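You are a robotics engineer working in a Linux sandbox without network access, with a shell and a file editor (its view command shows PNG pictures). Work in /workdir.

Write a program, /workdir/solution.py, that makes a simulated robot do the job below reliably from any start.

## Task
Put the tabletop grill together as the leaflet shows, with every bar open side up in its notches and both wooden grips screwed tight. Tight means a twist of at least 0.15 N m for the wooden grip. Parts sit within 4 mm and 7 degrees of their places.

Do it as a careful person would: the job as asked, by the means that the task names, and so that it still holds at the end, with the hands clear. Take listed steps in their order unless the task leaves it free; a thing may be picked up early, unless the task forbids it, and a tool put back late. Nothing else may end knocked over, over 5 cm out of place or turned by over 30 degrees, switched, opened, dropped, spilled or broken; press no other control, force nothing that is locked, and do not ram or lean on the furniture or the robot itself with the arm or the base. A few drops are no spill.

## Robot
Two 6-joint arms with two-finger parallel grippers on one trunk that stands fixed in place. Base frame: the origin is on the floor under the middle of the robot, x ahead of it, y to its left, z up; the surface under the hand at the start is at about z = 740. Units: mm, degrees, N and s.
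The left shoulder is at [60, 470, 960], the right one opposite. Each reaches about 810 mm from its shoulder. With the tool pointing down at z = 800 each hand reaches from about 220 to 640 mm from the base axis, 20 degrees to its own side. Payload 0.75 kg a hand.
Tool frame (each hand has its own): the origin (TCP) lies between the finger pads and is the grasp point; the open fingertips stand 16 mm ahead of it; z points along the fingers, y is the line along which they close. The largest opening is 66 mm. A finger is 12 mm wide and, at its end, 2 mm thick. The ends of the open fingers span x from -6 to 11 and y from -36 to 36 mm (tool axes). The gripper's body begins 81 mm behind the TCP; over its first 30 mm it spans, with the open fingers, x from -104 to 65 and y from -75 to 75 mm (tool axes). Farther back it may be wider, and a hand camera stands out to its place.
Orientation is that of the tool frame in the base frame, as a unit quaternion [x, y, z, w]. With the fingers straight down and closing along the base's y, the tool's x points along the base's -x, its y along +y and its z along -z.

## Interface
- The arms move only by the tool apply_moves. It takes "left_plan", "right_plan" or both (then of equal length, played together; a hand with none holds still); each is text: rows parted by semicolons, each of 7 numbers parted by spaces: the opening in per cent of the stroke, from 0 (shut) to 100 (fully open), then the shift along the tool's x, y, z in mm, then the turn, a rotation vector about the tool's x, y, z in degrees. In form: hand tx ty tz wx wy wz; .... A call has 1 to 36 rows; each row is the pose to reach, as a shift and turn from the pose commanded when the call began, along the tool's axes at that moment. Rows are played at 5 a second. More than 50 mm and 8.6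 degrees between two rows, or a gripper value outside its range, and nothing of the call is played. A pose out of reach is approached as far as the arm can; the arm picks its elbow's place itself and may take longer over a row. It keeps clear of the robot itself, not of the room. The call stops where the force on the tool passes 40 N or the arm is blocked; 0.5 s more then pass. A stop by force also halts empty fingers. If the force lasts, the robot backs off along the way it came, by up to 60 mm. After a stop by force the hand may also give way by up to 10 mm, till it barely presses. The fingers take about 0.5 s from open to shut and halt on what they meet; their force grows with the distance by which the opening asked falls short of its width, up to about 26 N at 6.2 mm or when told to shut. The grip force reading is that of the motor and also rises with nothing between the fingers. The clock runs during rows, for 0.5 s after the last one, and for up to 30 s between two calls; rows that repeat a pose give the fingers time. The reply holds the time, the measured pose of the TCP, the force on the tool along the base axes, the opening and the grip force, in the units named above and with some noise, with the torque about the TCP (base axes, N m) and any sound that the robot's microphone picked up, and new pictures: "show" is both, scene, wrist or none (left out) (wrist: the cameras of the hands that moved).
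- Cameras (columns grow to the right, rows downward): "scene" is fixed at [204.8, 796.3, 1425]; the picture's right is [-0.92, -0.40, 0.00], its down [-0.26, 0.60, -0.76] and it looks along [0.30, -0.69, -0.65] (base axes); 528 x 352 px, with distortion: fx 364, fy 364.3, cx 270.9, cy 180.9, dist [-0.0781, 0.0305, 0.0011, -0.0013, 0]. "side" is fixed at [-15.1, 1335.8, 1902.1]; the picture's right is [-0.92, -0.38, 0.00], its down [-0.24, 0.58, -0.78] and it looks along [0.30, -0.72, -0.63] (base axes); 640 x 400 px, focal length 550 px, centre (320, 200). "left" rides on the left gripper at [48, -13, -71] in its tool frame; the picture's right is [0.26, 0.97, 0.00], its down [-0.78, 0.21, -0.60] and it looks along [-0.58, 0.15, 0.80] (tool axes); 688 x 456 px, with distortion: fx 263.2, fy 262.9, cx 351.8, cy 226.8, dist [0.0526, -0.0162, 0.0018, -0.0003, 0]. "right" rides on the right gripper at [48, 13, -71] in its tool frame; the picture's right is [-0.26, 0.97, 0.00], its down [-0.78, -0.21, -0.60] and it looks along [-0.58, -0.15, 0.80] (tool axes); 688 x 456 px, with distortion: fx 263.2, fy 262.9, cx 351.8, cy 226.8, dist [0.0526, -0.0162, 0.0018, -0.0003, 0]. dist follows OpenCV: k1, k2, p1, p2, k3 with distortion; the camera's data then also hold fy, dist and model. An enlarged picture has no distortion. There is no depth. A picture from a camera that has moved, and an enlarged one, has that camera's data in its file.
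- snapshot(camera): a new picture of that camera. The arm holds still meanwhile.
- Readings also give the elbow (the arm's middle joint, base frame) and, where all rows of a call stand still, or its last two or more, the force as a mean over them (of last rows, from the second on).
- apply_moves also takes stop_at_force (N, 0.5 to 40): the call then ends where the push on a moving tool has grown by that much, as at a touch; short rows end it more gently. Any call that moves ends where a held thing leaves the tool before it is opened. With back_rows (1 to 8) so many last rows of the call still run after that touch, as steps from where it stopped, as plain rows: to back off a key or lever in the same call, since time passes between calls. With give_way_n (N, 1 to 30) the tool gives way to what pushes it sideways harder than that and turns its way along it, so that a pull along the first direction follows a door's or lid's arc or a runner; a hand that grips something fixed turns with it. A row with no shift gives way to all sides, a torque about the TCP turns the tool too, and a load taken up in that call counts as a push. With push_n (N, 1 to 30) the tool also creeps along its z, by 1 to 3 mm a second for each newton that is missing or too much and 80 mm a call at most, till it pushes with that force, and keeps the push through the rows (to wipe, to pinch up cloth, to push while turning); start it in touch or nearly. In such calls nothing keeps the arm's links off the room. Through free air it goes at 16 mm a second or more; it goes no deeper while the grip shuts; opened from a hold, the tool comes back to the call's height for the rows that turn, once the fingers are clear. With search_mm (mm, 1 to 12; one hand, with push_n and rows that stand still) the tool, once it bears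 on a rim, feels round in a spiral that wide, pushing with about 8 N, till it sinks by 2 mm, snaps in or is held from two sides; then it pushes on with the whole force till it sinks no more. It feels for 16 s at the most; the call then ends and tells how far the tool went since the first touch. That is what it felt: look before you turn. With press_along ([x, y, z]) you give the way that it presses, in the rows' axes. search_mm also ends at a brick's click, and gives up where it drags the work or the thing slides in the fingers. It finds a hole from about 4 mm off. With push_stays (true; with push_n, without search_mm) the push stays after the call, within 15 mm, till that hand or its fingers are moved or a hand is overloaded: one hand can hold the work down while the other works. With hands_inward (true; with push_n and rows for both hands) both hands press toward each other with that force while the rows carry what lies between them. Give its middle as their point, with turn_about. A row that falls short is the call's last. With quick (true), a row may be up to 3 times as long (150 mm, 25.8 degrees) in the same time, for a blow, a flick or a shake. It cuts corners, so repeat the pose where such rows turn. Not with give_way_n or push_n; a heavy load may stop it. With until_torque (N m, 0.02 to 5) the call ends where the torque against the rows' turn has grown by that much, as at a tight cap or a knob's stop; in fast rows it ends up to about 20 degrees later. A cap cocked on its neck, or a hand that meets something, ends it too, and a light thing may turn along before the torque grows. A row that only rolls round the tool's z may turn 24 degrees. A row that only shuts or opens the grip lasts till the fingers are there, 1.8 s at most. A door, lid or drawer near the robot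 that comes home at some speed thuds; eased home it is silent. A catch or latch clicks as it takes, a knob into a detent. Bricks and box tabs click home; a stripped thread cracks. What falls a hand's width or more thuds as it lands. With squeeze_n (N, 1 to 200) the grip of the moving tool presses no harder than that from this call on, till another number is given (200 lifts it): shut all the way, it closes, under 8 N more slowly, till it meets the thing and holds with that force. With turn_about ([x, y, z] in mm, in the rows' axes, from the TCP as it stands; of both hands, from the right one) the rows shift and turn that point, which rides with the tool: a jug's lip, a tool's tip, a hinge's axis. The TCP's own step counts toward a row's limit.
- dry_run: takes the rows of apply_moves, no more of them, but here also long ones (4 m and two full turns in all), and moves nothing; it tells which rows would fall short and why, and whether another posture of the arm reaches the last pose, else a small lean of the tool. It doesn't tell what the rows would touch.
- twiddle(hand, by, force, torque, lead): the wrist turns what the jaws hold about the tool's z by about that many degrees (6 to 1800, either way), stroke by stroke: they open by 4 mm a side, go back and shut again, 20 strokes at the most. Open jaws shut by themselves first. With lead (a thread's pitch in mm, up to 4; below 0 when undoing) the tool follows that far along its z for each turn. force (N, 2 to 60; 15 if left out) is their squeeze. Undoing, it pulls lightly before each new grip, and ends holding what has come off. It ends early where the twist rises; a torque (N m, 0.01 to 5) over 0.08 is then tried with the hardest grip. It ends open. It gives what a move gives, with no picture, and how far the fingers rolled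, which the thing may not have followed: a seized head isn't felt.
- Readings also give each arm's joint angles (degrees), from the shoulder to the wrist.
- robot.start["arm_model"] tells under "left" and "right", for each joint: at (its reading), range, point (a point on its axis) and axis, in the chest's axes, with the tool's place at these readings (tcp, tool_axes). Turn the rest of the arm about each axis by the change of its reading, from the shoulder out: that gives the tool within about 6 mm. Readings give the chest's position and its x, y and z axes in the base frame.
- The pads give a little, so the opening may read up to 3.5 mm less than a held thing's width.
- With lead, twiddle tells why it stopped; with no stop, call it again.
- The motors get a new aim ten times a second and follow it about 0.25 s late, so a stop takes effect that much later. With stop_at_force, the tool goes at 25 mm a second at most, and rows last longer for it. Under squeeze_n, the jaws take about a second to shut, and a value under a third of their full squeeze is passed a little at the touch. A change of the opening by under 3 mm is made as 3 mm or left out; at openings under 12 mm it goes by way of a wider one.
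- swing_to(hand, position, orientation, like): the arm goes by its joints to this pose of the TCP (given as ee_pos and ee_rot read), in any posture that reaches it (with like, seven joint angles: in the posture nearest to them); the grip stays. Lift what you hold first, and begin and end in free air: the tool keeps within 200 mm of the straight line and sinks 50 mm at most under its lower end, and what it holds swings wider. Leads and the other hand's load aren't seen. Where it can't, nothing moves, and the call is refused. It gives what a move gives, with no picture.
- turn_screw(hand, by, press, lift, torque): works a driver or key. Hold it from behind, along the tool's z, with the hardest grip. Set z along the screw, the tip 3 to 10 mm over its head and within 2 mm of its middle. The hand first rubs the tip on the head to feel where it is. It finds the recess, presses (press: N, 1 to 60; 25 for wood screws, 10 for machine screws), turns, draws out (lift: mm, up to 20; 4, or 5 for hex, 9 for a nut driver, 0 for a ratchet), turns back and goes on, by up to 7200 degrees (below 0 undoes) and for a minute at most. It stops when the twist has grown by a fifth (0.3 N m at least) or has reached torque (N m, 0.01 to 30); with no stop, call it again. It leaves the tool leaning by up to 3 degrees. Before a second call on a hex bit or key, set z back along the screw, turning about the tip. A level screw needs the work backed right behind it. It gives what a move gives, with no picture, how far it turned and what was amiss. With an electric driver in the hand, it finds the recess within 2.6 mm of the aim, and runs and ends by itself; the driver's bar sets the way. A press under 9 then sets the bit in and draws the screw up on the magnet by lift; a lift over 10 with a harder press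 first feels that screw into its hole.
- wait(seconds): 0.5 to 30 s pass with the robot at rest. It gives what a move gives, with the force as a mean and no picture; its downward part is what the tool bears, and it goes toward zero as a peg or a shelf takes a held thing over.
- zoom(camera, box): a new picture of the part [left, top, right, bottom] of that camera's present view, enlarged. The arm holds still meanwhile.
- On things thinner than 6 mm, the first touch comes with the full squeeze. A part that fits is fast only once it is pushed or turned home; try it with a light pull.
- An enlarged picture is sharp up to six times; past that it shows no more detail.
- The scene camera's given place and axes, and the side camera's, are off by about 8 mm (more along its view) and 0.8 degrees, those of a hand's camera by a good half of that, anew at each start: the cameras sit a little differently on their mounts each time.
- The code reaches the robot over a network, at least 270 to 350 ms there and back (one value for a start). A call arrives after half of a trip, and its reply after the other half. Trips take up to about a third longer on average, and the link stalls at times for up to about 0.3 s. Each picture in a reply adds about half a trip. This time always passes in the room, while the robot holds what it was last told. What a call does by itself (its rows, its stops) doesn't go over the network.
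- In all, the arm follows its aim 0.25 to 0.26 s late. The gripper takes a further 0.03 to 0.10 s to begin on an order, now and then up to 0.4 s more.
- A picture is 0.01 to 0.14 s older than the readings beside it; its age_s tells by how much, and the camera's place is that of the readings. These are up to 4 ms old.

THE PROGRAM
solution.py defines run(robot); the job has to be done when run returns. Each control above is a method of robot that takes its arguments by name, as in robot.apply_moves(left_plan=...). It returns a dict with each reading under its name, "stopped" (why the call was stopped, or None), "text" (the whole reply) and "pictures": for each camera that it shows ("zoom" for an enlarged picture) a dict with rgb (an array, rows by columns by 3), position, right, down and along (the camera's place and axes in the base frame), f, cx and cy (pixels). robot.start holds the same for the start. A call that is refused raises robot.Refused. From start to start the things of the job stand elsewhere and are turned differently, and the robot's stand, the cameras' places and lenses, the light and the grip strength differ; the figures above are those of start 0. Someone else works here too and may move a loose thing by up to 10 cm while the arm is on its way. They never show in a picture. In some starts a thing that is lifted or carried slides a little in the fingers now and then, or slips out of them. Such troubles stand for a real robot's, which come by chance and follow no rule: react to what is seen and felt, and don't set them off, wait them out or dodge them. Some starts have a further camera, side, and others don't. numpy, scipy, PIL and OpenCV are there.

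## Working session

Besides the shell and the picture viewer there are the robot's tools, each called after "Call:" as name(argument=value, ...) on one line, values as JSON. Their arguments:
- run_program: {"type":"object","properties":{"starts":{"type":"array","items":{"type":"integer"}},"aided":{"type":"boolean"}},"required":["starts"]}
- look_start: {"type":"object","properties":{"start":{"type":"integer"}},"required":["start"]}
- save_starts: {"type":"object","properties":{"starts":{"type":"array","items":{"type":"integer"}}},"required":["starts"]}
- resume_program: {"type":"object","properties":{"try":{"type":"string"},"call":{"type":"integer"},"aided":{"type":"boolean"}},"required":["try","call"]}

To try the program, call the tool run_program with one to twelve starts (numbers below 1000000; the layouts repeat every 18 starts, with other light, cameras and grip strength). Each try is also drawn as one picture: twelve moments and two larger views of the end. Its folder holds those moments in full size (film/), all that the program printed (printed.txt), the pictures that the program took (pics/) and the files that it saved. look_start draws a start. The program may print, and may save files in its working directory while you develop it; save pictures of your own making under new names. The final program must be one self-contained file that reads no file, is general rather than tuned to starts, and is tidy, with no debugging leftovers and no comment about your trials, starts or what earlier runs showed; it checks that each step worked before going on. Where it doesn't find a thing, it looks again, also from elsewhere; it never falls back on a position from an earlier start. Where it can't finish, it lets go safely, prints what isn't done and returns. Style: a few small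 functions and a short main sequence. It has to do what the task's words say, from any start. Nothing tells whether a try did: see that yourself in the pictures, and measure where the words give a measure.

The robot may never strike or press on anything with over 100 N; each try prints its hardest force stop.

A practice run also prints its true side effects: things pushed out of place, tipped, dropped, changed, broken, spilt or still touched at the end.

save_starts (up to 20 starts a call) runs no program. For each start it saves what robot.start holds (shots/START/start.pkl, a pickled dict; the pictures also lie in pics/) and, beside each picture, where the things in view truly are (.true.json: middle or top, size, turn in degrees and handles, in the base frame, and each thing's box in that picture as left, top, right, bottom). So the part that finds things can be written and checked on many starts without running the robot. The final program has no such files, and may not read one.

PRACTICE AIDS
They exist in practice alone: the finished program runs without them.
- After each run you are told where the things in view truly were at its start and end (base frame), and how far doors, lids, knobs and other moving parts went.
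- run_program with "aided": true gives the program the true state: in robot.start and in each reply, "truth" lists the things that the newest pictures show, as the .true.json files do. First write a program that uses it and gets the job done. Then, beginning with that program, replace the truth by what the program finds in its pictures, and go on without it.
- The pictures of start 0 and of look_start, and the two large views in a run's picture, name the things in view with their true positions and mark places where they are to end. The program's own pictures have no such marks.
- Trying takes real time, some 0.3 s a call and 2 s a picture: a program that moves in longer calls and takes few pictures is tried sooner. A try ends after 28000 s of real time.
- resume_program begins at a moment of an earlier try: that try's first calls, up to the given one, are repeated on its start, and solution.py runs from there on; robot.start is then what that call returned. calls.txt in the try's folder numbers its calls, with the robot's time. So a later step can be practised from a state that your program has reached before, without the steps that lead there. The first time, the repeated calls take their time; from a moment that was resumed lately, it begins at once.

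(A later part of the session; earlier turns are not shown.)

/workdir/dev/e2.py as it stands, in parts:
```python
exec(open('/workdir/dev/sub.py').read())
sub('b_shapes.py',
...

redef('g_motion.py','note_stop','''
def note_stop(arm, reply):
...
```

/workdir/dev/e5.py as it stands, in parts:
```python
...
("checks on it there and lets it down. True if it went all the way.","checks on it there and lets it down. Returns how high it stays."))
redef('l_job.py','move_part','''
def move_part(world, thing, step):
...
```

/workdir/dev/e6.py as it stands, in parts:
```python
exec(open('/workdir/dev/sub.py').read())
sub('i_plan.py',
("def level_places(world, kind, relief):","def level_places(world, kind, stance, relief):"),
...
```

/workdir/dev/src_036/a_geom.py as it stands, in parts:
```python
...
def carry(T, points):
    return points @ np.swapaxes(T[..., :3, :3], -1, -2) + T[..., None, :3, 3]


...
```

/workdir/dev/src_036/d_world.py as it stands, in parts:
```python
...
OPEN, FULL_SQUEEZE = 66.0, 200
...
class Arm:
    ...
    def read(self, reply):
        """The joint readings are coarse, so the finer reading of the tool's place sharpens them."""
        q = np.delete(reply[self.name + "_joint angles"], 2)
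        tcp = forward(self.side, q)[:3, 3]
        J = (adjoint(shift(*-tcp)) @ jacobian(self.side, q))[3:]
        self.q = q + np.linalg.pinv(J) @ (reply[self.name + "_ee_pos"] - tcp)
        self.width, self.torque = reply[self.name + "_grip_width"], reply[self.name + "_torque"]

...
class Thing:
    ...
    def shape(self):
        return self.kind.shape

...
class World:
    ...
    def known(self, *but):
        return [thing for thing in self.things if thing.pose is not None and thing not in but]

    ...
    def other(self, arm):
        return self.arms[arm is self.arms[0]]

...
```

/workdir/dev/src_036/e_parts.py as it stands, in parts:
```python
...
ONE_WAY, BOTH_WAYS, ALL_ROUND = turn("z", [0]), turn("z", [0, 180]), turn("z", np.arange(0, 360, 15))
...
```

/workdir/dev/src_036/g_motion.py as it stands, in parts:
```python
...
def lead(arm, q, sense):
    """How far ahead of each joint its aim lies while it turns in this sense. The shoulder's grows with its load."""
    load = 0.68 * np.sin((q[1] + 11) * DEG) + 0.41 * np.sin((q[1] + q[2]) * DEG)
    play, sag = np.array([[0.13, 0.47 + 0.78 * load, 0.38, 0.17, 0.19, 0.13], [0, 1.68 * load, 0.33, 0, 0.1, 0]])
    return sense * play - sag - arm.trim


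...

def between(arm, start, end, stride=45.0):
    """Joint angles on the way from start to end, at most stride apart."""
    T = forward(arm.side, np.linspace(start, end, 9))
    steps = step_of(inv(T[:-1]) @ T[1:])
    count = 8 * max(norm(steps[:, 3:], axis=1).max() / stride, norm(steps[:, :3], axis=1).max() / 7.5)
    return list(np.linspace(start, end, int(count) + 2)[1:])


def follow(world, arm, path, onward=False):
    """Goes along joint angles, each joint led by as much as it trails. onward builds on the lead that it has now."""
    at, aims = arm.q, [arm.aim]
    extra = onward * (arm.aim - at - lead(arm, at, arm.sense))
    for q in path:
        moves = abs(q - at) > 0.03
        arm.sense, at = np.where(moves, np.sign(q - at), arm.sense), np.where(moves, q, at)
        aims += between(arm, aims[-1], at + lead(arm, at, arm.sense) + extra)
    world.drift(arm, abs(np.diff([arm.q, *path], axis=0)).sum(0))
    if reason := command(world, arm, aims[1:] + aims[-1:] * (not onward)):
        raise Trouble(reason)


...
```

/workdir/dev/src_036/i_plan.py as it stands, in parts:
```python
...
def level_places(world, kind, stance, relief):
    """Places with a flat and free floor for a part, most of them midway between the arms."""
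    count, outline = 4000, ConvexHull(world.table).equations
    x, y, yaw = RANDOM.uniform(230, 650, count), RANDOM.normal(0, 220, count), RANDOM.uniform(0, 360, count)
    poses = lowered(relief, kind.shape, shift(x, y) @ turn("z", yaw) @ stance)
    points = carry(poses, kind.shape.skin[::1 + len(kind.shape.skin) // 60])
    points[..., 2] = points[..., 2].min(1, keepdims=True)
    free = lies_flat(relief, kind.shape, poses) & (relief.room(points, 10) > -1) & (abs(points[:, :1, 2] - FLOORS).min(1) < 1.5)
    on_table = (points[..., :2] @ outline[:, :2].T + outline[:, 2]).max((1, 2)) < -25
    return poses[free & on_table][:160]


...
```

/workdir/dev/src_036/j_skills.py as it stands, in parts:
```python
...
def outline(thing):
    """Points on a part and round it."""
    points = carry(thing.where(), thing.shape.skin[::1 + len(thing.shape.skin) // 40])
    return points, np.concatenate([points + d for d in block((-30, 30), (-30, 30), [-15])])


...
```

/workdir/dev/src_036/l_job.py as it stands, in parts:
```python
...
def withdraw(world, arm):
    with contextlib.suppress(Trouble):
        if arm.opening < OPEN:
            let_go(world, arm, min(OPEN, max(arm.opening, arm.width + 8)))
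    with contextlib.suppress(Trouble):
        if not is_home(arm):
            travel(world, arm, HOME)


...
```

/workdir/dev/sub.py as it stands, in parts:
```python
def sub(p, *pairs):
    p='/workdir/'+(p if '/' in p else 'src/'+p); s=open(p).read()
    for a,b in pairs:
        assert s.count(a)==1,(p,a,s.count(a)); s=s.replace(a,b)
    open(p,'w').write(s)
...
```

```bash
cd /workdir && cat > /tmp/e4.py <<'EOF'
exec(open('dev/sub.py').read())
sub('i_plan.py',
 ('''    """Places with a flat and free floor for a part, most of them midway between the arms."""''',
  '''    """Places with a flat and free floor for a part, away from parts that tip or roll; most lie midway between the arms."""'''),
 ('''    on_table = (points[..., :2] @ outline[:, :2].T + outline[:, 2]).max((1, 2)) < -25
''','''    for other in world.known():
        if other.kind.spins is ALL_ROUND and not other.holder:
            free &= norm(points[..., :2] - carry(other.pose, other.shape.middle[None])[:, :2], axis=-1).min(1) > 65
    on_table = (points[..., :2] @ outline[:, :2].T + outline[:, 2]).max((1, 2)) < -25
'''))
sub('g_motion.py',
 ('def between(arm, start, end, stride=45.0):','def between(arm, start, end, stride=45):'),
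 ('at + lead(arm, at, arm.sense) + extra)\n','at + lead(arm, at, arm.sense) + extra, 25 if arm.held else 45)\n'))
sub('l_job.py', ('min(OPEN, max(arm.opening, arm.width + 8)))','arm.opening or min(OPEN, arm.width + 8))'))
EOF
python3 /tmp/e4.py && diff -r dev/src_036 src; awk 'length>135' src/*.py | wc -l; dev/mk.sh dev/hooks.py; sed -n 1,200p src/k_drag.py | grep -n "opening\|let_go\|shut(" 
```

```text
diff -r dev/src_036/g_motion.py src/g_motion.py
96c96
< def between(arm, start, end, stride=45.0):
---
> def between(arm, start, end, stride=45):
111c111
<         aims += between(arm, aims[-1], at + lead(arm, at, arm.sense) + extra)
---
>         aims += between(arm, aims[-1], at + lead(arm, at, arm.sense) + extra, 25 if arm.held else 45)
diff -r dev/src_036/i_plan.py src/i_plan.py
58c58
<     """Places with a flat and free floor for a part, most of them midway between the arms."""
---
>     """Places with a flat and free floor for a part, away from parts that tip or roll; most lie midway between the arms."""
64a65,67
>     for other in world.known():
>         if other.kind.spins is ALL_ROUND and not other.holder:
>             free &= norm(points[..., :2] - carry(other.pose, other.shape.middle[None])[:, :2], axis=-1).min(1) > 65
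diff -r dev/src_036/l_job.py src/l_job.py
6c6
<             let_go(world, arm, min(OPEN, max(arm.opening, arm.width + 8)))
---
>             let_go(world, arm, arm.opening or min(OPEN, arm.width + 8))
2
2242 solution.py
100:        let_go(world, arm, grasp.opening)
143:    set_opening(world, arm, 0)
150:    let_go(world, arm, 0)
```

```bash
cd /workdir && cp -r src dev/src_037
```

```text
(no output)
```

Call:
run_program(starts=[163,164,170,173,175,177,178,179,183,187,190,194])

```text
start 163: the program ran to its end; ended at 1703 s after 826 calls; force stops 0; side effects: none; picture: runs/037_start163/film.png
truly, at the start (base frame, mm): grill firebox middle [405.0, -66.0, 787.0], turned -93.0 degrees; grill bar middle [391.0, 364.0, 761.0], turned -99.0 degrees; grill bar middle [386.0, 335.0, 761.0], turned -99.0 degrees; grill bar middle [381.0, 305.0, 761.0], turned -99.0 degrees; grill bar middle [376.0, 275.0, 761.0], turned -99.0 degrees; grill bar middle [371.0, 246.0, 761.0], turned -99.0 degrees; grill bar middle [367.0, 216.0, 761.0], turned -99.0 degrees; grill bar middle [362.0, 187.0, 761.0], turned -99.0 degrees; notched bearer middle [400.0, -301.0, 766.0], turned 0.0 degrees; notched bearer middle [400.0, -339.0, 766.0], turned 0.0 degrees; grease gutter middle [442.0, -376.0, 756.0], turned -177.0 degrees; coal pan middle [281.0, -472.0, 767.0], turned -1.0 degrees; grease cup middle [475.0, -441.0, 765.0], turned 38.0 degrees; wooden grip middle [525.0, -430.0, 773.0], turned -90.0 degrees; wooden grip middle [525.0, -480.0, 773.0], turned -90.0 degrees; grill parts board middle [400.0, -395.0, 750.0], turned -90.0 degrees
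truly, at the end (base frame, mm): grill firebox middle [405.0, -66.0, 787.0], turned -93.0 degrees; grill bar middle [426.0, -37.0, 845.0], turned 87.0 degrees; grill bar middle [430.0, 23.0, 845.0], turned -93.0 degrees; grill bar middle [426.0, -7.0, 845.0], turned 87.0 degrees; grill bar middle [425.0, -67.0, 845.0], turned 87.0 degrees; grill bar middle [422.0, -97.0, 845.0], turned 87.0 degrees; grill bar middle [421.0, -127.0, 845.0], turned 87.0 degrees; grill bar middle [419.0, -157.0, 845.0], turned -93.0 degrees; notched bearer middle [473.0, -69.0, 830.0], turned 87.0 degrees; notched bearer middle [373.0, -64.0, 830.0], turned 87.0 degrees; grease gutter middle [336.0, -62.0, 826.0], turned 87.0 degrees; coal pan middle [424.0, -66.0, 808.0], turned 87.0 degrees; grease cup middle [327.0, -61.0, 776.0], turned -131.0 degrees; wooden grip middle [414.0, 101.0, 784.0], turned -43.0 degrees; wooden grip middle [396.0, -234.0, 784.0], turned -2.0 degrees; grill parts board middle [400.0, -395.0, 750.0], turned -90.0 degrees
The grill is put together.

start 164: the program ran to its end; ended at 1567 s after 750 calls; force stops 0; side effects: none; picture: runs/037_start164/film.png
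truly, at the start (base frame, mm): grill firebox middle [491.0, 33.0, 787.0], turned -93.0 degrees; grill bar middle [441.0, 457.0, 761.0], turned -90.0 degrees; grill bar middle [441.0, 427.0, 761.0], turned -90.0 degrees; grill bar middle [441.0, 397.0, 761.0], turned -90.0 degrees; grill bar middle [441.0, 367.0, 761.0], turned -90.0 degrees; grill bar middle [441.0, 337.0, 761.0], turned -90.0 degrees; grill bar middle [441.0, 307.0, 761.0], turned -90.0 degrees; grill bar middle [442.0, 277.0, 761.0], turned -90.0 degrees; notched bearer middle [450.0, -201.0, 766.0], turned 0.0 degrees; notched bearer middle [450.0, -239.0, 766.0], turned 0.0 degrees; grease gutter middle [450.0, -281.0, 756.0], turned 0.0 degrees; coal pan middle [362.0, -403.0, 767.0], turned -161.0 degrees; grease cup middle [518.0, -355.0, 765.0], turned -90.0 degrees; wooden grip middle [575.0, -330.0, 773.0], turned -90.0 degrees; wooden grip middle [577.0, -396.0, 762.0], turned -155.0 degrees; grill bar board middle [441.0, 367.0, 751.0], turned -90.0 degrees
truly, at the end (base frame, mm): grill firebox middle [426.0, 29.0, 787.0], turned -93.0 degrees; grill bar middle [441.0, -32.0, 845.0], turned 87.0 degrees; grill bar middle [443.0, 28.0, 845.0], turned -93.0 degrees; grill bar middle [442.0, -2.0, 845.0], turned -93.0 degrees; grill bar middle [445.0, 58.0, 845.0], turned -93.0 degrees; grill bar middle [448.0, 118.0, 845.0], turned -93.0 degrees; grill bar middle [447.0, 88.0, 845.0], turned -93.0 degrees; grill bar middle [440.0, -62.0, 845.0], turned 87.0 degrees; notched bearer middle [393.0, 31.0, 830.0], turned 87.0 degrees; notched bearer middle [493.0, 26.0, 830.0], turned -93.0 degrees; grease gutter middle [356.0, 33.0, 826.0], turned 87.0 degrees; coal pan middle [443.0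, 29.0, 808.0], turned 87.0 degrees; grease cup middle [348.0, 33.0, 776.0], turned -114.0 degrees; wooden grip middle [434.0, 197.0, 784.0], turned -103.0 degrees; wooden grip middle [418.0, -139.0, 784.0], turned -142.0 degrees; grill bar board middle [441.0, 369.0, 751.0], turned -90.0 degrees
A step failed: stopped in row 11 (left hand): the held thing left the tool; the commanded pose is now the measured one
The grill is put together.

start 170: the program ran to its end; ended at 1592 s after 792 calls; force stops 0; side effects: none; picture: runs/037_start170/film.png
truly, at the start (base frame, mm): grill firebox middle [515.0, 81.0, 787.0], turned -92.0 degrees; grill bar middle [438.0, 518.0, 761.0], turned -98.0 degrees; grill bar middle [434.0, 488.0, 761.0], turned -98.0 degrees; grill bar middle [430.0, 458.0, 761.0], turned -98.0 degrees; grill bar middle [426.0, 428.0, 761.0], turned -98.0 degrees; grill bar middle [422.0, 399.0, 761.0], turned -98.0 degrees; grill bar middle [418.0, 369.0, 761.0], turned -98.0 degrees; grill bar middle [414.0, 339.0, 761.0], turned -98.0 degrees; notched bearer middle [450.0, -151.0, 766.0], turned 0.0 degrees; notched bearer middle [450.0, -189.0, 766.0], turned 0.0 degrees; grease gutter middle [450.0, -231.0, 756.0], turned 0.0 degrees; coal pan middle [378.0, -321.0, 767.0], turned -165.0 degrees; grease cup middle [518.0, -305.0, 765.0], turned -90.0 degrees; wooden grip middle [575.0, -280.0, 773.0], turned -90.0 degrees; wooden grip middle [566.0, -354.0, 762.0], turned -161.0 degrees; grill parts board middle [450.0, -245.0, 750.0], turned -90.0 degrees
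truly, at the end (base frame, mm): grill firebox middle [429.0, 86.0, 787.0], turned -91.0 degrees; grill bar middle [449.0, 145.0, 845.0], turned -91.0 degrees; grill bar middle [449.0, 175.0, 845.0], turned 89.0 degrees; grill bar middle [447.0, 85.0, 845.0], turned -91.0 degrees; grill bar middle [449.0, 115.0, 845.0], turned -91.0 degrees; grill bar middle [446.0, 25.0, 845.0], turned -91.0 degrees; grill bar middle [446.0, 55.0, 845.0], turned -91.0 degrees; grill bar middle [445.0, -5.0, 845.0], turned 89.0 degrees; notched bearer middle [497.0, 84.0, 830.0], turned 89.0 degrees; notched bearer middle [397.0, 86.0, 830.0], turned 89.0 degrees; grease gutter middle [359.0, 88.0, 826.0], turned -91.0 degrees; coal pan middle [447.0, 87.0, 808.0], turned 89.0 degrees; grease cup middle [351.0, 89.0, 776.0], turned -153.0 degrees; wooden grip middle [433.0, 254.0, 784.0], turned -60.0 degrees; wooden grip middle [425.0, -82.0, 784.0], turned -7.0 degrees; grill bar board middle [427.0, 430.0, 751.0], turned -98.0 degrees
The grill is put together.

start 173: the program ran to its end; ended at 1427 s after 702 calls; force stops 0; side effects: none; picture: runs/037_start173/film.png
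truly, at the start (base frame, mm): grill firebox middle [397.0, 30.0, 787.0], turned -90.0 degrees; grill bar middle [323.0, 467.0, 761.0], turned -79.0 degrees; grill bar middle [329.0, 437.0, 761.0], turned -79.0 degrees; grill bar middle [335.0, 408.0, 761.0], turned -79.0 degrees; grill bar middle [340.0, 378.0, 761.0], turned -79.0 degrees; grill bar middle [346.0, 349.0, 761.0], turned -79.0 degrees; grill bar middle [352.0, 320.0, 761.0], turned -79.0 degrees; grill bar middle [358.0, 290.0, 761.0], turned -79.0 degrees; notched bearer middle [408.0, -204.0, 766.0], turned -2.0 degrees; notched bearer middle [407.0, -242.0, 766.0], turned -2.0 degrees; grease gutter middle [405.0, -284.0, 756.0], turned -2.0 degrees; coal pan middle [342.0, -360.0, 767.0], turned -2.0 degrees; grease cup middle [470.0, -361.0, 765.0], turned -92.0 degrees; wooden grip middle [528.0, -338.0, 773.0], turned -92.0 degrees; wooden grip middle [526.0, -388.0, 773.0], turned -92.0 degrees; grill parts board middle [405.0, -298.0, 750.0], turned -92.0 degrees
truly, at the end (base frame, mm): grill firebox middle [396.0, 30.0, 787.0], turned -90.0 degrees; grill bar middle [415.0, 30.0, 846.0], turned 90.0 degrees; grill bar middle [414.0, 0.0, 846.0], turned 90.0 degrees; grill bar middle [414.0, 120.0, 846.0], turned -90.0 degrees; grill bar middle [414.0, 90.0, 846.0], turned 90.0 degrees; grill bar middle [414.0, 60.0, 846.0], turned -90.0 degrees; grill bar middle [415.0, -30.0, 846.0], turned 90.0 degrees; grill bar middle [415.0, -60.0, 846.0], turned -90.0 degrees; notched bearer middle [464.0, 30.0, 830.0], turned 90.0 degrees; notched bearer middle [364.0, 30.0, 830.0], turned 90.0 degrees; grease gutter middle [326.0, 31.0, 826.0], turned -90.0 degrees; coal pan middle [415.0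, 31.0, 808.0], turned -90.0 degrees; grease cup middle [318.0, 32.0, 776.0], turned 67.0 degrees; wooden grip middle [395.0, -138.0, 784.0], turned -16.0 degrees; wooden grip middle [397.0, 198.0, 784.0], turned -75.0 degrees; grill bar board middle [341.0, 378.0, 751.0], turned -78.0 degrees
The grill is put together.

start 175: the program ran to its end; ended at 1807 s after 891 calls; force stops 0; side effects: none; picture: runs/037_start175/film.png
truly, at the start (base frame, mm): grill firebox middle [405.0, -68.0, 787.0], turned -88.0 degrees; grill bar middle [341.0, 355.0, 761.0], turned -83.0 degrees; grill bar middle [345.0, 326.0, 761.0], turned -83.0 degrees; grill bar middle [349.0, 296.0, 761.0], turned -83.0 degrees; grill bar middle [352.0, 266.0, 761.0], turned -83.0 degrees; grill bar middle [356.0, 236.0, 761.0], turned -83.0 degrees; grill bar middle [360.0, 207.0, 761.0], turned -83.0 degrees; grill bar middle [364.0, 177.0, 761.0], turned -83.0 degrees; notched bearer middle [371.0, -306.0, 766.0], turned 3.0 degrees; notched bearer middle [372.0, -344.0, 766.0], turned 3.0 degrees; grease gutter middle [374.0, -386.0, 756.0], turned 3.0 degrees; coal pan middle [318.0, -466.0, 767.0], turned 3.0 degrees; grease cup middle [446.0, -457.0, 765.0], turned -87.0 degrees; wooden grip middle [517.0, -408.0, 762.0], turned 139.0 degrees; wooden grip middle [504.0, -479.0, 773.0], turned -87.0 degrees; grill parts board middle [375.0, -400.0, 750.0], turned -87.0 degrees
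truly, at the end (base frame, mm): grill firebox middle [405.0, -68.0, 787.0], turned -88.0 degrees; grill bar middle [422.0, -8.0, 846.0], turned 92.0 degrees; grill bar middle [422.0, -38.0, 846.0], turned 92.0 degrees; grill bar middle [420.0, 22.0, 846.0], turned -88.0 degrees; grill bar middle [423.0, -68.0, 846.0], turned -88.0 degrees; grill bar middle [426.0, -128.0, 846.0], turned -88.0 degrees; grill bar middle [424.0, -98.0, 846.0], turned 92.0 degrees; grill bar middle [426.0, -158.0, 846.0], turned -88.0 degrees; notched bearer middle [473.0, -66.0, 830.0], turned 92.0 degrees; notched bearer middle [373.0, -69.0, 830.0], turned 92.0 degrees; grease gutter middle [334.0, -71.0, 826.0], turned -88.0 degrees; coal pan middle [424.0, -66.0, 808.0], turned 92.0 degrees; grease cup middle [326.0, -69.0, 776.0], turned 91.0 degrees; wooden grip middle [410.0, -235.0, 784.0], turned -63.0 degrees; wooden grip middle [400.0, 100.0, 784.0], turned -43.0 degrees; grill parts board middle [375.0, -400.0, 750.0], turned -87.0 degrees
The grill is put together.

start 177: the program ran to its end; ended at 1495 s after 736 calls; force stops 0; side effects: none; picture: runs/037_start177/film.png
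truly, at the start (base frame, mm): grill firebox middle [465.0, -10.0, 787.0], turned -90.0 degrees; grill bar middle [554.0, 444.0, 752.0], turned 91.0 degrees; grill bar middle [458.0, 397.0, 761.0], turned -99.0 degrees; grill bar middle [453.0, 367.0, 761.0], turned -99.0 degrees; grill bar middle [448.0, 338.0, 761.0], turned -99.0 degrees; grill bar middle [444.0, 308.0, 761.0], turned -99.0 degrees; grill bar middle [439.0, 278.0, 761.0], turned -99.0 degrees; grill bar middle [434.0, 249.0, 761.0], turned -99.0 degrees; notched bearer middle [443.0, -257.0, 766.0], turned 3.0 degrees; notched bearer middle [445.0, -295.0, 766.0], turned 3.0 degrees; grease gutter middle [447.0, -337.0, 756.0], turned 3.0 degrees; coal pan middle [360.0, -444.0, 767.0], turned 177.0 degrees; grease cup middle [518.0, -408.0, 765.0], turned -87.0 degrees; wooden grip middle [574.0, -380.0, 773.0], turned -87.0 degrees; wooden grip middle [577.0, -475.0, 756.0], turned 172.0 degrees; grill bar board middle [448.0, 338.0, 751.0], turned -99.0 degrees
truly, at the end (base frame, mm): grill firebox middle [422.0, -2.0, 787.0], turned -104.0 degrees; grill bar middle [440.0, -6.0, 845.0], turned 76.0 degrees; grill bar middle [426.0, -65.0, 845.0], turned 76.0 degrees; grill bar middle [446.0, 23.0, 845.0], turned -104.0 degrees; grill bar middle [454.0, 52.0, 845.0], turned -104.0 degrees; grill bar middle [461.0, 81.0, 845.0], turned -104.0 degrees; grill bar middle [431.0, -35.0, 845.0], turned -104.0 degrees; grill bar middle [418.0, -93.0, 845.0], turned -104.0 degrees; notched bearer middle [487.0, -18.0, 830.0], turned 76.0 degrees; notched bearer middle [390.0, 6.0, 830.0], turned 76.0 degrees; grease gutter middle [354.0, 15.0, 826.0], turned -104.0 degrees; coal pan middle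 [440.0, -6.0, 808.0], turned 76.0 degrees; grease cup middle [346.0, 17.0, 776.0], turned -112.0 degrees; wooden grip middle [461.0, 161.0, 784.0], turned -89.0 degrees; wooden grip middle [382.0, -165.0, 784.0], turned 7.0 degrees; grill parts board middle [447.0, -352.0, 750.0], turned -87.0 degrees
The grill is put together.

start 178: the program ran to its end; ended at 1591 s after 738 calls; force stops 0; side effects: none; picture: runs/037_start178/film.png
truly, at the start (base frame, mm): grill firebox middle [422.0, 34.0, 787.0], turned -88.0 degrees; grill bar middle [434.0, 468.0, 761.0], turned -96.0 degrees; grill bar middle [431.0, 438.0, 761.0], turned -96.0 degrees; grill bar middle [428.0, 408.0, 761.0], turned -96.0 degrees; grill bar middle [425.0, 378.0, 761.0], turned -96.0 degrees; grill bar middle [422.0, 348.0, 761.0], turned -96.0 degrees; grill bar middle [419.0, 318.0, 761.0], turned -96.0 degrees; grill bar middle [416.0, 288.0, 761.0], turned -96.0 degrees; notched bearer middle [400.0, -201.0, 766.0], turned 0.0 degrees; notched bearer middle [400.0, -239.0, 766.0], turned 0.0 degrees; grease gutter middle [400.0, -281.0, 756.0], turned 0.0 degrees; coal pan middle [301.0, -395.0, 767.0], turned -16.0 degrees; grease cup middle [469.0, -373.0, 765.0], turned 127.0 degrees; wooden grip middle [525.0, -330.0, 773.0], turned -90.0 degrees; wooden grip middle [511.0, -527.0, 754.0], turned 81.0 degrees; grill parts board middle [400.0, -295.0, 750.0], turned -90.0 degrees
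truly, at the end (base frame, mm): grill firebox middle [421.0, 34.0, 787.0], turned -88.0 degrees; grill bar middle [438.0, 94.0, 845.0], turned -88.0 degrees; grill bar middle [439.0, 64.0, 845.0], turned -88.0 degrees; grill bar middle [438.0, 124.0, 845.0], turned -88.0 degrees; grill bar middle [439.0, 34.0, 845.0], turned 92.0 degrees; grill bar middle [441.0, 4.0, 845.0], turned -88.0 degrees; grill bar middle [442.0, -56.0, 845.0], turned -88.0 degrees; grill bar middle [440.0, -26.0, 845.0], turned 92.0 degrees; notched bearer middle [389.0, 33.0, 830.0], turned 92.0 degrees; notched bearer middle [489.0, 36.0, 830.0], turned -88.0 degrees; grease gutter middle [352.0, 33.0, 826.0], turned 92.0 degrees; coal pan middle [440.0, 36.0, 808.0], turned -88.0 degrees; grease cup middle [343.0, 33.0, 776.0], turned 113.0 degrees; wooden grip middle [416.0, 202.0, 784.0], turned -57.0 degrees; wooden grip middle [426.0, -134.0, 784.0], turned 121.0 degrees; grill bar board middle [425.0, 378.0, 751.0], turned -96.0 degrees
The grill is put together.

start 179: the program ran to its end; ended at 1802 s after 905 calls; force stops 0; side effects: none; picture: runs/037_start179/film.png
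truly, at the start (base frame, mm): grill firebox middle [467.0, 137.0, 787.0], turned -91.0 degrees; grill bar middle [387.0, 567.0, 761.0], turned -77.0 degrees; grill bar middle [393.0, 538.0, 761.0], turned -77.0 degrees; grill bar middle [400.0, 509.0, 761.0], turned -77.0 degrees; grill bar middle [406.0, 479.0, 761.0], turned -77.0 degrees; grill bar middle [413.0, 450.0, 761.0], turned -77.0 degrees; grill bar middle [419.0, 421.0, 761.0], turned -77.0 degrees; grill bar middle [426.0, 391.0, 761.0], turned -77.0 degrees; notched bearer middle [461.0, -101.0, 766.0], turned -3.0 degrees; notched bearer middle [459.0, -139.0, 766.0], turned -3.0 degrees; grease gutter middle [457.0, -181.0, 756.0], turned -3.0 degrees; coal pan middle [354.0, -290.0, 767.0], turned 173.0 degrees; grease cup middle [517.0, -286.0, 765.0], turned -73.0 degrees; wooden grip middle [579.0, -237.0, 773.0], turned -93.0 degrees; wooden grip middle [559.0, -414.0, 754.0], turned -96.0 degrees; grill bar board middle [406.0, 479.0, 751.0], turned -77.0 degrees
truly, at the end (base frame, mm): grill firebox middle [347.0, 141.0, 787.0], turned -95.0 degrees; grill bar middle [363.0, 110.0, 845.0], turned -95.0 degrees; grill bar middle [359.0, 80.0, 845.0], turned -95.0 degrees; grill bar middle [358.0, 50.0, 845.0], turned -95.0 degrees; grill bar middle [365.0, 140.0, 845.0], turned -95.0 degrees; grill bar middle [367.0, 167.0, 850.0], turned -95.0 degrees; grill bar middle [371.0, 200.0, 845.0], turned -95.0 degrees; grill bar middle [373.0, 229.0, 845.0], turned -95.0 degrees; notched bearer middle [415.0, 136.0, 830.0], turned 85.0 degrees; notched bearer middle [315.0, 144.0, 830.0], turned 85.0 degrees; grease gutter middle [278.0, 147.0, 826.0], turned -95.0 degrees; coal pan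 middle [366.0, 140.0, 808.0], turned 85.0 degrees; grease cup middle [269.0, 146.0, 776.0], turned -50.0 degrees; wooden grip middle [362.0, 308.0, 784.0], turned -50.0 degrees; wooden grip middle [333.0, -27.0, 784.0], turned 161.0 degrees; grill bar board middle [406.0, 481.0, 751.0], turned -77.0 degrees
A step failed: stopped in row 11 (left hand): the held thing left the tool; the commanded pose is now the measured one
The grill is put together.

start 183: the program ran to its end; ended at 2130 s after 1039 calls; force stops 0; side effects: none; picture: runs/037_start183/film.png
truly, at the start (base frame, mm): grill firebox middle [616.0, 85.0, 787.0], turned -90.0 degrees; grill bar middle [500.0, 546.0, 755.0], turned 69.0 degrees; grill bar middle [523.0, 483.0, 761.0], turned -97.0 degrees; grill bar middle [520.0, 453.0, 761.0], turned -97.0 degrees; grill bar middle [516.0, 424.0, 761.0], turned -97.0 degrees; grill bar middle [513.0, 394.0, 761.0], turned -97.0 degrees; grill bar middle [509.0, 364.0, 761.0], turned -97.0 degrees; grill bar middle [506.0, 334.0, 761.0], turned -97.0 degrees; notched bearer middle [542.0, -154.0, 766.0], turned -2.0 degrees; notched bearer middle [540.0, -192.0, 766.0], turned -2.0 degrees; grease gutter middle [539.0, -234.0, 756.0], turned -2.0 degrees; coal pan middle [463.0, -353.0, 767.0], turned 139.0 degrees; grease cup middle [604.0, -310.0, 765.0], turned -92.0 degrees; wooden grip middle [724.0, -276.0, 754.0], turned 169.0 degrees; wooden grip middle [661.0, -337.0, 773.0], turned -92.0 degrees; grill parts board middle [539.0, -248.0, 750.0], turned -92.0 degrees
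truly, at the end (base frame, mm): grill firebox middle [435.0, 77.0, 787.0], turned -92.0 degrees; grill bar middle [450.0, -13.0, 845.0], turned -92.0 degrees; grill bar middle [455.0, 167.0, 845.0], turned -92.0 degrees; grill bar middle [455.0, 137.0, 845.0], turned -92.0 degrees; grill bar middle [454.0, 107.0, 845.0], turned -92.0 degrees; grill bar middle [451.0, 47.0, 845.0], turned -92.0 degrees; grill bar middle [454.0, 77.0, 845.0], turned -92.0 degrees; grill bar middle [452.0, 17.0, 845.0], turned 88.0 degrees; notched bearer middle [503.0, 75.0, 830.0], turned 88.0 degrees; notched bearer middle [402.0, 78.0, 830.0], turned 88.0 degrees; grease gutter middle [364.0, 79.0, 826.0], turned 88.0 degrees; coal pan middle [454.0, 78.0, 808.0], turned -92.0 degrees; grease cup middle [357.0, 79.0, 776.0], turned -131.0 degrees; wooden grip middle [439.0, 245.0, 784.0], turned 39.0 degrees; wooden grip middle [430.0, -91.0, 784.0], turned 134.0 degrees; grill bar board middle [515.0, 426.0, 751.0], turned -96.0 degrees
A step failed: no wooden grip could be taken to its place
A step failed: no wooden grip could be taken to its place
A step failed: no wooden grip could be taken to its place
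A step failed: no wooden grip could be taken to its place
A step failed: no wooden grip could be taken to its place
A step failed: no wooden grip could be taken to its place
A step failed: no wooden grip could be taken to its place
A step failed: stopped in row 6 (right hand): the held thing left the tool; the commanded pose is now the measured one
A step failed: no wooden grip could be taken to its place
A step failed: no wooden grip could be taken to its place
A step failed: no wooden grip could be taken to its place
A step failed: no wooden grip could be taken to its place
The grill is put together.

start 187: the program ran to its end; ended at 1870 s after 943 calls; force stops 0; side effects: none; picture: runs/037_start187/film.png
truly, at the start (base frame, mm): grill firebox middle [424.0, 80.0, 787.0], turned 175.0 degrees; grill bar middle [338.0, 504.0, 761.0], turned -81.0 degrees; grill bar middle [342.0, 474.0, 761.0], turned -81.0 degrees; grill bar middle [347.0, 444.0, 761.0], turned -81.0 degrees; grill bar middle [351.0, 415.0, 761.0], turned -81.0 degrees; grill bar middle [356.0, 385.0, 761.0], turned -81.0 degrees; grill bar middle [360.0, 355.0, 761.0], turned -81.0 degrees; grill bar middle [364.0, 326.0, 761.0], turned -81.0 degrees; notched bearer middle [400.0, -151.0, 766.0], turned 0.0 degrees; notched bearer middle [400.0, -189.0, 766.0], turned 0.0 degrees; grease gutter middle [400.0, -231.0, 756.0], turned 0.0 degrees; coal pan middle [315.0, -328.0, 767.0], turned -6.0 degrees; grease cup middle [468.0, -305.0, 765.0], turned -90.0 degrees; wooden grip middle [525.0, -280.0, 773.0], turned -90.0 degrees; wooden grip middle [513.0, -353.0, 762.0], turned -159.0 degrees; grill parts board middle [400.0, -245.0, 750.0], turned -90.0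 degrees
truly, at the end (base frame, mm): grill firebox middle [405.0, 90.0, 787.0], turned -139.0 degrees; grill bar middle [371.0, 37.0, 846.0], turned -139.0 degrees; grill bar middle [440.0, 95.0, 846.0], turned -139.0 degrees; grill bar middle [461.0, 116.0, 846.0], turned -139.0 degrees; grill bar middle [416.0, 76.0, 846.0], turned -139.0 degrees; grill bar middle [394.0, 55.0, 846.0], turned -139.0 degrees; grill bar middle [349.0, 16.0, 846.0], turned -139.0 degrees; grill bar middle [484.0, 135.0, 846.0], turned -139.0 degrees; notched bearer middle [383.0, 114.0, 831.0], turned 41.0 degrees; notched bearer middle [449.0, 39.0, 830.0], turned 41.0 degrees; grease gutter middle [359.0, 142.0, 826.0], turned -138.0 degrees; coal pan middle [418.0, 77.0, 808.0], turned -139.0 degrees; grease cup middle [354.0, 147.0, 776.0], turned 34.0 degrees; wooden grip middle [531.0, 201.0, 784.0], turned 107.0 degrees; wooden grip middle [279.0, -22.0, 784.0], turned -100.0 degrees; grill bar board middle [351.0, 416.0, 751.0], turned -81.0 degrees
The grill is put together.

start 190: the program ran to its end; ended at 1720 s after 859 calls; force stops 0; side effects: none; picture: runs/037_start190/film.png
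truly, at the start (base frame, mm): grill firebox middle [557.0, 84.0, 787.0], turned -91.0 degrees; grill bar middle [606.0, 511.0, 761.0], turned -96.0 degrees; grill bar middle [603.0, 481.0, 761.0], turned -96.0 degrees; grill bar middle [600.0, 451.0, 761.0], turned -96.0 degrees; grill bar middle [596.0, 422.0, 761.0], turned -96.0 degrees; grill bar middle [593.0, 392.0, 761.0], turned -96.0 degrees; grill bar middle [590.0, 362.0, 761.0], turned -96.0 degrees; grill bar middle [586.0, 332.0, 761.0], turned -96.0 degrees; notched bearer middle [543.0, -160.0, 766.0], turned 3.0 degrees; notched bearer middle [546.0, -198.0, 766.0], turned 3.0 degrees; grease gutter middle [548.0, -240.0, 756.0], turned 3.0 degrees; coal pan middle [493.0, -321.0, 767.0], turned 3.0 degrees; grease cup middle [620.0, -309.0, 765.0], turned -87.0 degrees; wooden grip middle [676.0, -281.0, 773.0], turned -87.0 degrees; wooden grip middle [674.0, -348.0, 762.0], turned 135.0 degrees; grill bar board middle [596.0, 422.0, 751.0], turned -96.0 degrees
truly, at the end (base frame, mm): grill firebox middle [434.0, 72.0, 787.0], turned -95.0 degrees; grill bar middle [448.0, 10.0, 846.0], turned -95.0 degrees; grill bar middle [458.0, 130.0, 846.0], turned -95.0 degrees; grill bar middle [461.0, 159.0, 846.0], turned -95.0 degrees; grill bar middle [445.0, -20.0, 846.0], turned -95.0 degrees; grill bar middle [453.0, 70.0, 846.0], turned -95.0 degrees; grill bar middle [450.0, 40.0, 846.0], turned -95.0 degrees; grill bar middle [454.0, 100.0, 846.0], turned -95.0 degrees; notched bearer middle [502.0, 66.0, 830.0], turned 85.0 degrees; notched bearer middle [402.0, 74.0, 830.0], turned 85.0 degrees; grease gutter middle [363.0, 78.0, 826.0], turned 85.0 degrees; coal pan middle [453.0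, 71.0, 808.0], turned 84.0 degrees; grease cup middle [356.0, 79.0, 776.0], turned -57.0 degrees; wooden grip middle [450.0, 239.0, 784.0], turned -94.0 degrees; wooden grip middle [419.0, -95.0, 784.0], turned -17.0 degrees
A step failed: no wooden grip could be taken to its place
A step failed: no wooden grip could be taken to its place
A step failed: no wooden grip could be taken to its place
A step failed: no wooden grip could be taken to its place
A step failed: no wooden grip could be taken to its place
A step failed: no wooden grip could be taken to its place
A step failed: the fingers have slid off the wooden grip
The grill is put together.

start 194: the program ran to its end; ended at 1992 s after 980 calls; force stops 0; side effects: none; picture: runs/037_start194/film.png
truly, at the start (base frame, mm): grill firebox middle [465.0, -132.0, 787.0], turned -178.0 degrees; grill bar middle [436.0, 325.0, 761.0], turned -113.0 degrees; grill bar middle [424.0, 297.0, 761.0], turned -113.0 degrees; grill bar middle [412.0, 270.0, 761.0], turned -113.0 degrees; grill bar middle [401.0, 242.0, 761.0], turned -113.0 degrees; grill bar middle [389.0, 215.0, 761.0], turned -113.0 degrees; grill bar middle [377.0, 187.0, 761.0], turned -113.0 degrees; grill bar middle [365.0, 159.0, 761.0], turned -113.0 degrees; notched bearer middle [473.0, -294.0, 766.0], turned -4.0 degrees; notched bearer middle [470.0, -332.0, 766.0], turned -4.0 degrees; grease gutter middle [467.0, -374.0, 756.0], turned -4.0 degrees; coal pan middle [402.0, -448.0, 767.0], turned -4.0 degrees; grease cup middle [522.0, -432.0, 765.0], turned 153.0 degrees; wooden grip middle [589.0, -432.0, 773.0], turned -94.0 degrees; wooden grip middle [513.0, -492.0, 762.0], turned -97.0 degrees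; grill parts board middle [466.0, -388.0, 750.0], turned -94.0 degrees
truly, at the end (base frame, mm): grill firebox middle [410.0, -69.0, 787.0], turned 144.0 degrees; grill bar middle [474.0, -136.0, 845.0], turned -36.0 degrees; grill bar middle [425.0, -102.0, 845.0], turned -36.0 degrees; grill bar middle [401.0, -84.0, 845.0], turned -36.0 degrees; grill bar middle [449.0, -119.0, 845.0], turned -36.0 degrees; grill bar middle [329.0, -30.0, 845.0], turned -36.0 degrees; grill bar middle [353.0, -48.0, 845.0], turned 144.0 degrees; grill bar middle [376.0, -66.0, 845.0], turned -36.0 degrees; notched bearer middle [371.0, -124.0, 830.0], turned -36.0 degrees; notched bearer middle [430.0, -43.0, 830.0], turned 144.0 degrees; grease gutter middle [452.0, -13.0, 826.0], turned 144.0 degrees; coal pan middle [401.0, -83.0, 808.0], turned -36.0 degrees; grease cup middle [456.0, -6.0, 776.0], turned 31.0 degrees; wooden grip middle [275.0, 30.0, 784.0], turned -96.0 degrees; wooden grip middle [546.0, -168.0, 784.0], turned -171.0 degrees; grill parts board middle [466.0, -388.0, 750.0], turned -94.0 degrees
The grill is put together.
```

```bash
cd /workdir && grep -av "    move\|    nudge\|  see \|  roll \|    held\|  hunt\| route " runs/037_start179/log.txt | sed 's/np.float64//g' | cut -c1-190 | awk '/pick bar/{s=1} s' | head -120
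```

```text
[ 510  1045] pick bar10 c=[391.2 509.7 763.8] yaw=12.8 tilt=0.4
[ 518  1064] picked w 15.2 [ 0.   -0.07  0.   -1.25  0.   -0.83]
[ 518  1064] lower bar10
[ 527  1088] insert bar10 c=[348.   49.2 861.4] yaw=-4.2 tilt=0.5 seat6 [ 0.39  0.39  0.46 -3.47 -0.73 14.71]
[ 536  1098] inserted -0.1 bar10 [-0.2  -0.12  0.21  0.63  0.54 -0.14]
[ 536  1098] let_go c=[352.2  50.2 846.5] yaw=-4.4 tilt=0.3 seat6 [-0.2  -0.12  0.21  0.63  0.54 -0.14]
[ 543  1106] relocated bar10 c=[352.4  51.4 846.1] yaw=-4.6 tilt=5.1 seat6 [ 5.14 -0.15  0.07  0.75  2.39 -0.57]
[ 543  1106] PUT bar10 c=[352.4  51.4 846.1] yaw=-4.6 tilt=5.1 seat6 [ 5.14 -0.15  0.07  0.75  2.39 -0.57]
[ 543  1106] pick bar12 c=[384.4 539.1 763.9] yaw=12.9 tilt=0.6
[ 554  1129] picked w 15.2 [ 0.   -0.78  0.   -0.59  0.    0.82]
[ 554  1129] lower bar12
[ 561  1144] insert bar12 c=[354.7  79.7 865.8] yaw=-4.5 tilt=0.5 seat5 [ 0.44  0.25  0.13  0.79  0.27 19.2 ]
[ 568  1152] inserted 0.2 bar12 [ 0.09  0.   -0.23 -0.01  0.27  0.21]
[ 568  1152] let_go c=[353.9  79.8 846.9] yaw=-4.9 tilt=0.1 seat5 [ 0.09  0.   -0.23 -0.01  0.27  0.21]
[ 575  1161] relocated bar12 c=[353.8  79.8 845.5] yaw=-4.6 tilt=0.3 seat5 [-0.26  0.05 -0.   -0.14  0.15 -1.11]
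[ 575  1161] PUT bar12 c=[353.8  79.8 845.5] yaw=-4.6 tilt=0.3 seat5 [-0.26  0.05 -0.   -0.14  0.15 -1.11]
[ 575  1161] pick bar14 c=[377.8 568.  763.4] yaw=12.8 tilt=0.7
[ 583  1180] picked w 15.2 [ 0.    0.34  0.   -0.51  0.   -0.41]
[ 583  1180] lower bar14
[ 590  1195] insert bar14 c=[355.2 109.6 863.8] yaw=-4.4 tilt=0.4 seat4 [ 0.37  0.16  0.28 -1.14  0.04 17.18]
[ 599  1206] inserted 0.3 bar14 [-0.17  0.17  0.17  0.43  0.09  0.26]
[ 599  1206] let_go c=[356.8 109.6 846.9] yaw=-4.5 tilt=0.2 seat4 [-0.17  0.17  0.17  0.43  0.09  0.26]
[ 606  1214] relocated bar14 c=[356.4 109.8 845.9] yaw=-4.6 tilt=0.2 seat4 [ 0.24 -0.06  0.02  0.07  0.27 -0.72]
[ 606  1214] PUT bar14 c=[356.4 109.8 845.9] yaw=-4.6 tilt=0.2 seat4 [ 0.24 -0.06  0.02  0.07  0.27 -0.72]
[ 606  1214] pick bar9 c=[397.9 480.4 763.2] yaw=13.1 tilt=0.7
[ 615  1232] picked w 15.2 [ 0.   -0.1   0.   -0.88  0.   -0.77]
[ 615  1232] lower bar9
[ 622  1246] insert bar9 c=[358.4 139.4 866.5] yaw=-4.9 tilt=0.2 seat3 [ 0.08  0.21 -0.28 -0.31 -0.02 19.89]
[ 628  1253] inserted 0.3 bar9 [-0.18 -0.17 -0.07  0.12  0.1   0.27]
[ 628  1253] let_go c=[358.8 139.5 846.9] yaw=-4.7 tilt=0.3 seat3 [-0.18 -0.17 -0.07  0.12  0.1   0.27]
[ 635  1262] relocated bar9 c=[358.7 139.4 846.1] yaw=-4.6 tilt=0.4 seat3 [-0.34 -0.03  0.07  0.09 -0.01 -0.49]
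[ 635  1262] PUT bar9 c=[358.7 139.4 846.1] yaw=-4.6 tilt=0.4 seat3 [-0.34 -0.03  0.07  0.09 -0.01 -0.49]
[ 635  1262] pick bar8 c=[404.8 450.6 759.9] yaw=12.7 tilt=0.5
[ 647  1282] picked w 15.5 [ 0.    1.18  0.   -0.1   0.   -1.16]
[ 647  1282] lower bar8
[ 648  1286] STOPPED apply_moves stopped in row 11 (left hand): the held thing left the tool; the commanded pose is now the measured one
[ 648  1286]   text apply_moves ['stopped in row 11 (left hand): the held thing left the tool; the commanded pose is now the measured one']
[ 648  1286] TROUBLE stopped in row 11 (left hand): the held thing left the tool; the commanded pose is now the measured one
[ 655  1302] FIND bar8 ((417.6024354648644), (392.61491057543816))
[ 658  1305] pick bar8 c=[405.2 450.1 761.1] yaw=13.5 tilt=1.2
[ 667  1322] picked w 16.8 [ 0.    0.35  0.    0.58  0.   -0.99]
[ 667  1322] lower bar8
[ 678  1347] insert bar8 c=[358.  168.8 869. ] yaw=-4.3 tilt=1.1 seat2 [ 1.06 -0.19  0.32 -2.95 -0.62 22.39]
[ 690  1360] inserted 2.2 bar8 [ 0.3   0.07  0.12 -0.62  1.48  2.17]
[ 690  1360] let_go c=[360.5 170.8 848.8] yaw=-4.5 tilt=0.3 seat2 [ 0.3   0.07  0.12 -0.62  1.48  2.17]
[ 697  1369] relocated bar8 c=[361.2 172.6 847.4] yaw=-5.0 tilt=0.5 seat2 [ 0.41 -0.35 -0.37  0.01  3.49  0.75]
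[ 697  1369] PUT bar8 c=[361.2 172.6 847.4] yaw=-5.0 tilt=0.5 seat2 [ 0.41 -0.35 -0.37  0.01  3.49  0.75]
[ 697  1369] pick bar11 c=[411.5 421.  760.3] yaw=12.9 tilt=0.1
[ 708  1388] picked w 3.0 [ 0.   -0.13  0.   -0.4   0.   -1.3 ]
[ 708  1388] lower bar11
[ 722  1414] insert bar11 c=[360.  199.3 865.9] yaw=-4.5 tilt=0.6 seat1 [ 0.58  0.15  0.08 -3.43  0.05 19.31]
[ 731  1425] inserted 0.3 bar11 [ 0.06 -0.32 -0.18  1.09 -0.31  0.29]
[ 731  1425] let_go c=[364.4 198.6 846.9] yaw=-4.8 tilt=0.4 seat1 [ 0.06 -0.32 -0.18  1.09 -0.31  0.29]
[ 738  1434] relocated bar11 c=[364.7 199.5 845.7] yaw=-4.3 tilt=0.1 seat1 [ 0.1  -0.01  0.29  1.34  0.57 -0.92]
[ 738  1434] PUT bar11 c=[364.7 199.5 845.7] yaw=-4.3 tilt=0.1 seat1 [ 0.1  -0.01  0.29  1.34  0.57 -0.92]
[ 738  1434] pick bar13 c=[417.8 392.4 762.3] yaw=12.8 tilt=0.3
[ 748  1450] picked w 15.2 [ 0.    0.16  0.    0.16  0.   -2.42]
[ 748  1450] lower bar13
[ 754  1464] insert bar13 c=[364.1 229.5 864.8] yaw=-4.2 tilt=0.4 seat0 [ 0.43  0.03  0.41 -1.66  0.55 18.22]
[ 762  1474] inserted -0.5 bar13 [ 0.14 -0.39 -0.09  0.61  0.53 -0.53]
[ 762  1474] let_go c=[366.3 229.4 846.1] yaw=-4.7 tilt=0.4 seat0 [ 0.14 -0.39 -0.09  0.61  0.53 -0.53]
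[ 769  1482] relocated bar13 c=[366.2 229.2 845.3] yaw=-4.6 tilt=5.3 seat0 [-5.3  -0.12 -0.01  0.45 -0.28 -1.34]
[ 769  1482] PUT bar13 c=[366.2 229.2 845.3] yaw=-4.6 tilt=5.3 seat0 [-5.3  -0.12 -0.01  0.45 -0.28 -1.34]
[ 769  1482] INSPECT
[ 775  1494] pick grip16 c=[ 311.4 -166.9  773.8] yaw=77.2 tilt=0.6
[ 784  1508] picked w 26.1 [ 0.    0.01  0.   -0.42  0.   -1.71]
[ 784  1508] lower grip16
[ 790  1519] insert grip16 c=[325.3 -27.1 801.3] yaw=85.4 tilt=0.9 seat1 [ 0.57 -0.72 -0.03 -0.18  2.57 17.21]
[ 798  1528] inserted 5.3 grip16 [ 0.23  0.03 -0.04 -0.26 -0.41  5.32]
[ 824  1612] STOPPED apply_moves stopped in row 7 (right hand): the torque grew by the amount asked; the commanded pose is now the measured one
[ 824  1612]   text apply_moves ['stopped in row 7 (right hand): the torque grew by the amount asked; the commanded pose is now the measured one']
[ 828  1616] SCREWED True
[ 835  1625] relocated grip16 c=[327.7 -27.  785.8] yaw=86.2 tilt=1.5 seat1 [-0.67  1.27  0.77 -0.74 -0.42  1.69]
[ 835  1625] PUT grip16 c=[327.7 -27.  785.8] yaw=86.2 tilt=1.5 seat1 [-0.67  1.27  0.77 -0.74 -0.42  1.69]
[ 835  1625] pick grip15 c=[477.6 334.4 765.3] yaw=-16.2 tilt=0.5
[ 843  1640] picked w 26.1 [ 0.   -0.23  0.   -1.51  0.   -1.09]
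[ 843  1640] lower grip15
[ 850  1653] insert grip15 c=[352.3 310.  800.1] yaw=-94.7 tilt=1.0 seat0 [-1.06  0.1  -0.1  -1.72 -2.89 16.14]
[ 858  1663] inserted 4.5 grip15 [ 0.19 -0.03  0.25 -0.83  0.61  4.47]
[ 884  1762] STOPPED apply_moves stopped in row 20 (left hand): the torque grew by the amount asked; the commanded pose is now the measured one
[ 884  1762]   text apply_moves ['stopped in row 20 (left hand): the torque grew by the amount asked; the commanded pose is now the measured one']
[ 888  1767] SCREWED True
[ 895  1776] relocated grip15 c=[354.6 308.5 784.2] yaw=-94.6 tilt=0.3 seat0 [ 0.13 -0.21  0.03 -0.27  0.    0.23]
[ 895  1776] PUT grip15 c=[354.6 308.5 784.2] yaw=-94.6 tilt=0.3 seat0 [ 0.13 -0.21  0.03 -0.27  0.    0.23]
[ 895  1776] INSPECT
[ 905  1802] END firebox0 c=[341.1 140.6 787.6] yaw=-94.6 tilt=0.1
[ 905  1802] END board1 c=[ 451.4 -194.8  749.7] yaw=-2.8 tilt=0.0
[ 905  1802] END rack2 c=[397.3 482.  750.9] yaw=12.8 tilt=0.0
[ 905  1802] END pan3 c=[360.  140.1 808.4] yaw=-94.9 tilt=0.1 seat0 [ 0.07  0.03 -0.25 -0.99  1.41 -0.48]
[ 905  1802] END cup4 c=[262.9 146.  776.4] yaw=175.3 tilt=0.1 seat0 [-0.16 -0.11 -0.06 -0.1   0.92  0.34]
[ 905  1802] END gutter5 c=[271.7 146.9 826.8] yaw=85.4 tilt=0.0 seat0 [ 0.08 -0.01 -0.    0.64 -0.28  0.21]
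[ 905  1802] END bearer6 c=[309.  143.8 830.9] yaw=85.4 tilt=0.0 seat1 [ 0.03 -0.06 -0.    0.56 -0.27  0.38]
[ 905  1802] END bearer7 c=[408.4 136.1 831. ] yaw=-94.6 tilt=0.3 seat0 [-0.34  0.   -0.   -0.89 -0.12  0.38]
[ 905  1802] END bar8 c=[361.2 172.2 846.9] yaw=-4.6 tilt=0.1 seat2 [-0.   -0.05  0.03  0.09  3.06  0.27]
[ 905  1802] END bar9 c=[358.7 140.  846.1] yaw=-4.5 tilt=0.1 seat3 [ 0.04 -0.03  0.06  0.09  0.7  -0.57]
[ 905  1802] END bar10 c=[352.2  50.8 846.5] yaw=-4.5 tilt=4.7 seat6 [ 4.7  -0.05  0.1   0.81  1.83 -0.17]
[ 905  1802] END bar11 c=[364.4 199.9 846.3] yaw=-4.5 tilt=0.5 seat1 [ 0.54 -0.04  0.07  0.97  0.96 -0.33]
[ 905  1802] END bar12 c=[353.5  80.  845.6] yaw=-4.5 tilt=0.2 seat5 [-0.16 -0.03  0.07 -0.29  0.44 -1.08]
[ 905  1802] END bar13 c=[366.3 229.3 845.9] yaw=-4.5 tilt=5.2 seat0 [-5.16 -0.02  0.05  0.57 -0.28 -0.74]
[ 905  1802] END bar14 c=[356.7 109.9 846. ] yaw=-4.6 tilt=0.5 seat4 [ 0.49 -0.05  0.03  0.53  0.67 -0.74]
[ 905  1802] END grip15 c=[354.5 308.5 784.4] yaw=-94.6 tilt=0.4 seat0 [ 0.02 -0.34  0.03 -0.2  -0.14  0.41]
[ 905  1802] END grip16 c=[327.8 -27.1 785.6] yaw=86.3 tilt=1.0 seat1 [-0.28  0.91  0.88 -0.67 -0.29  1.44]
[ 905  1802] left trim [ 0.01  0.1  -0.03 -0.07 -0.01 -0.04]
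[ 905  1802] right trim [ 0.04  0.47 -0.1  -0.11 -0.01 -0.04]
[ 905  1802] cpu 281.03261831199995
```

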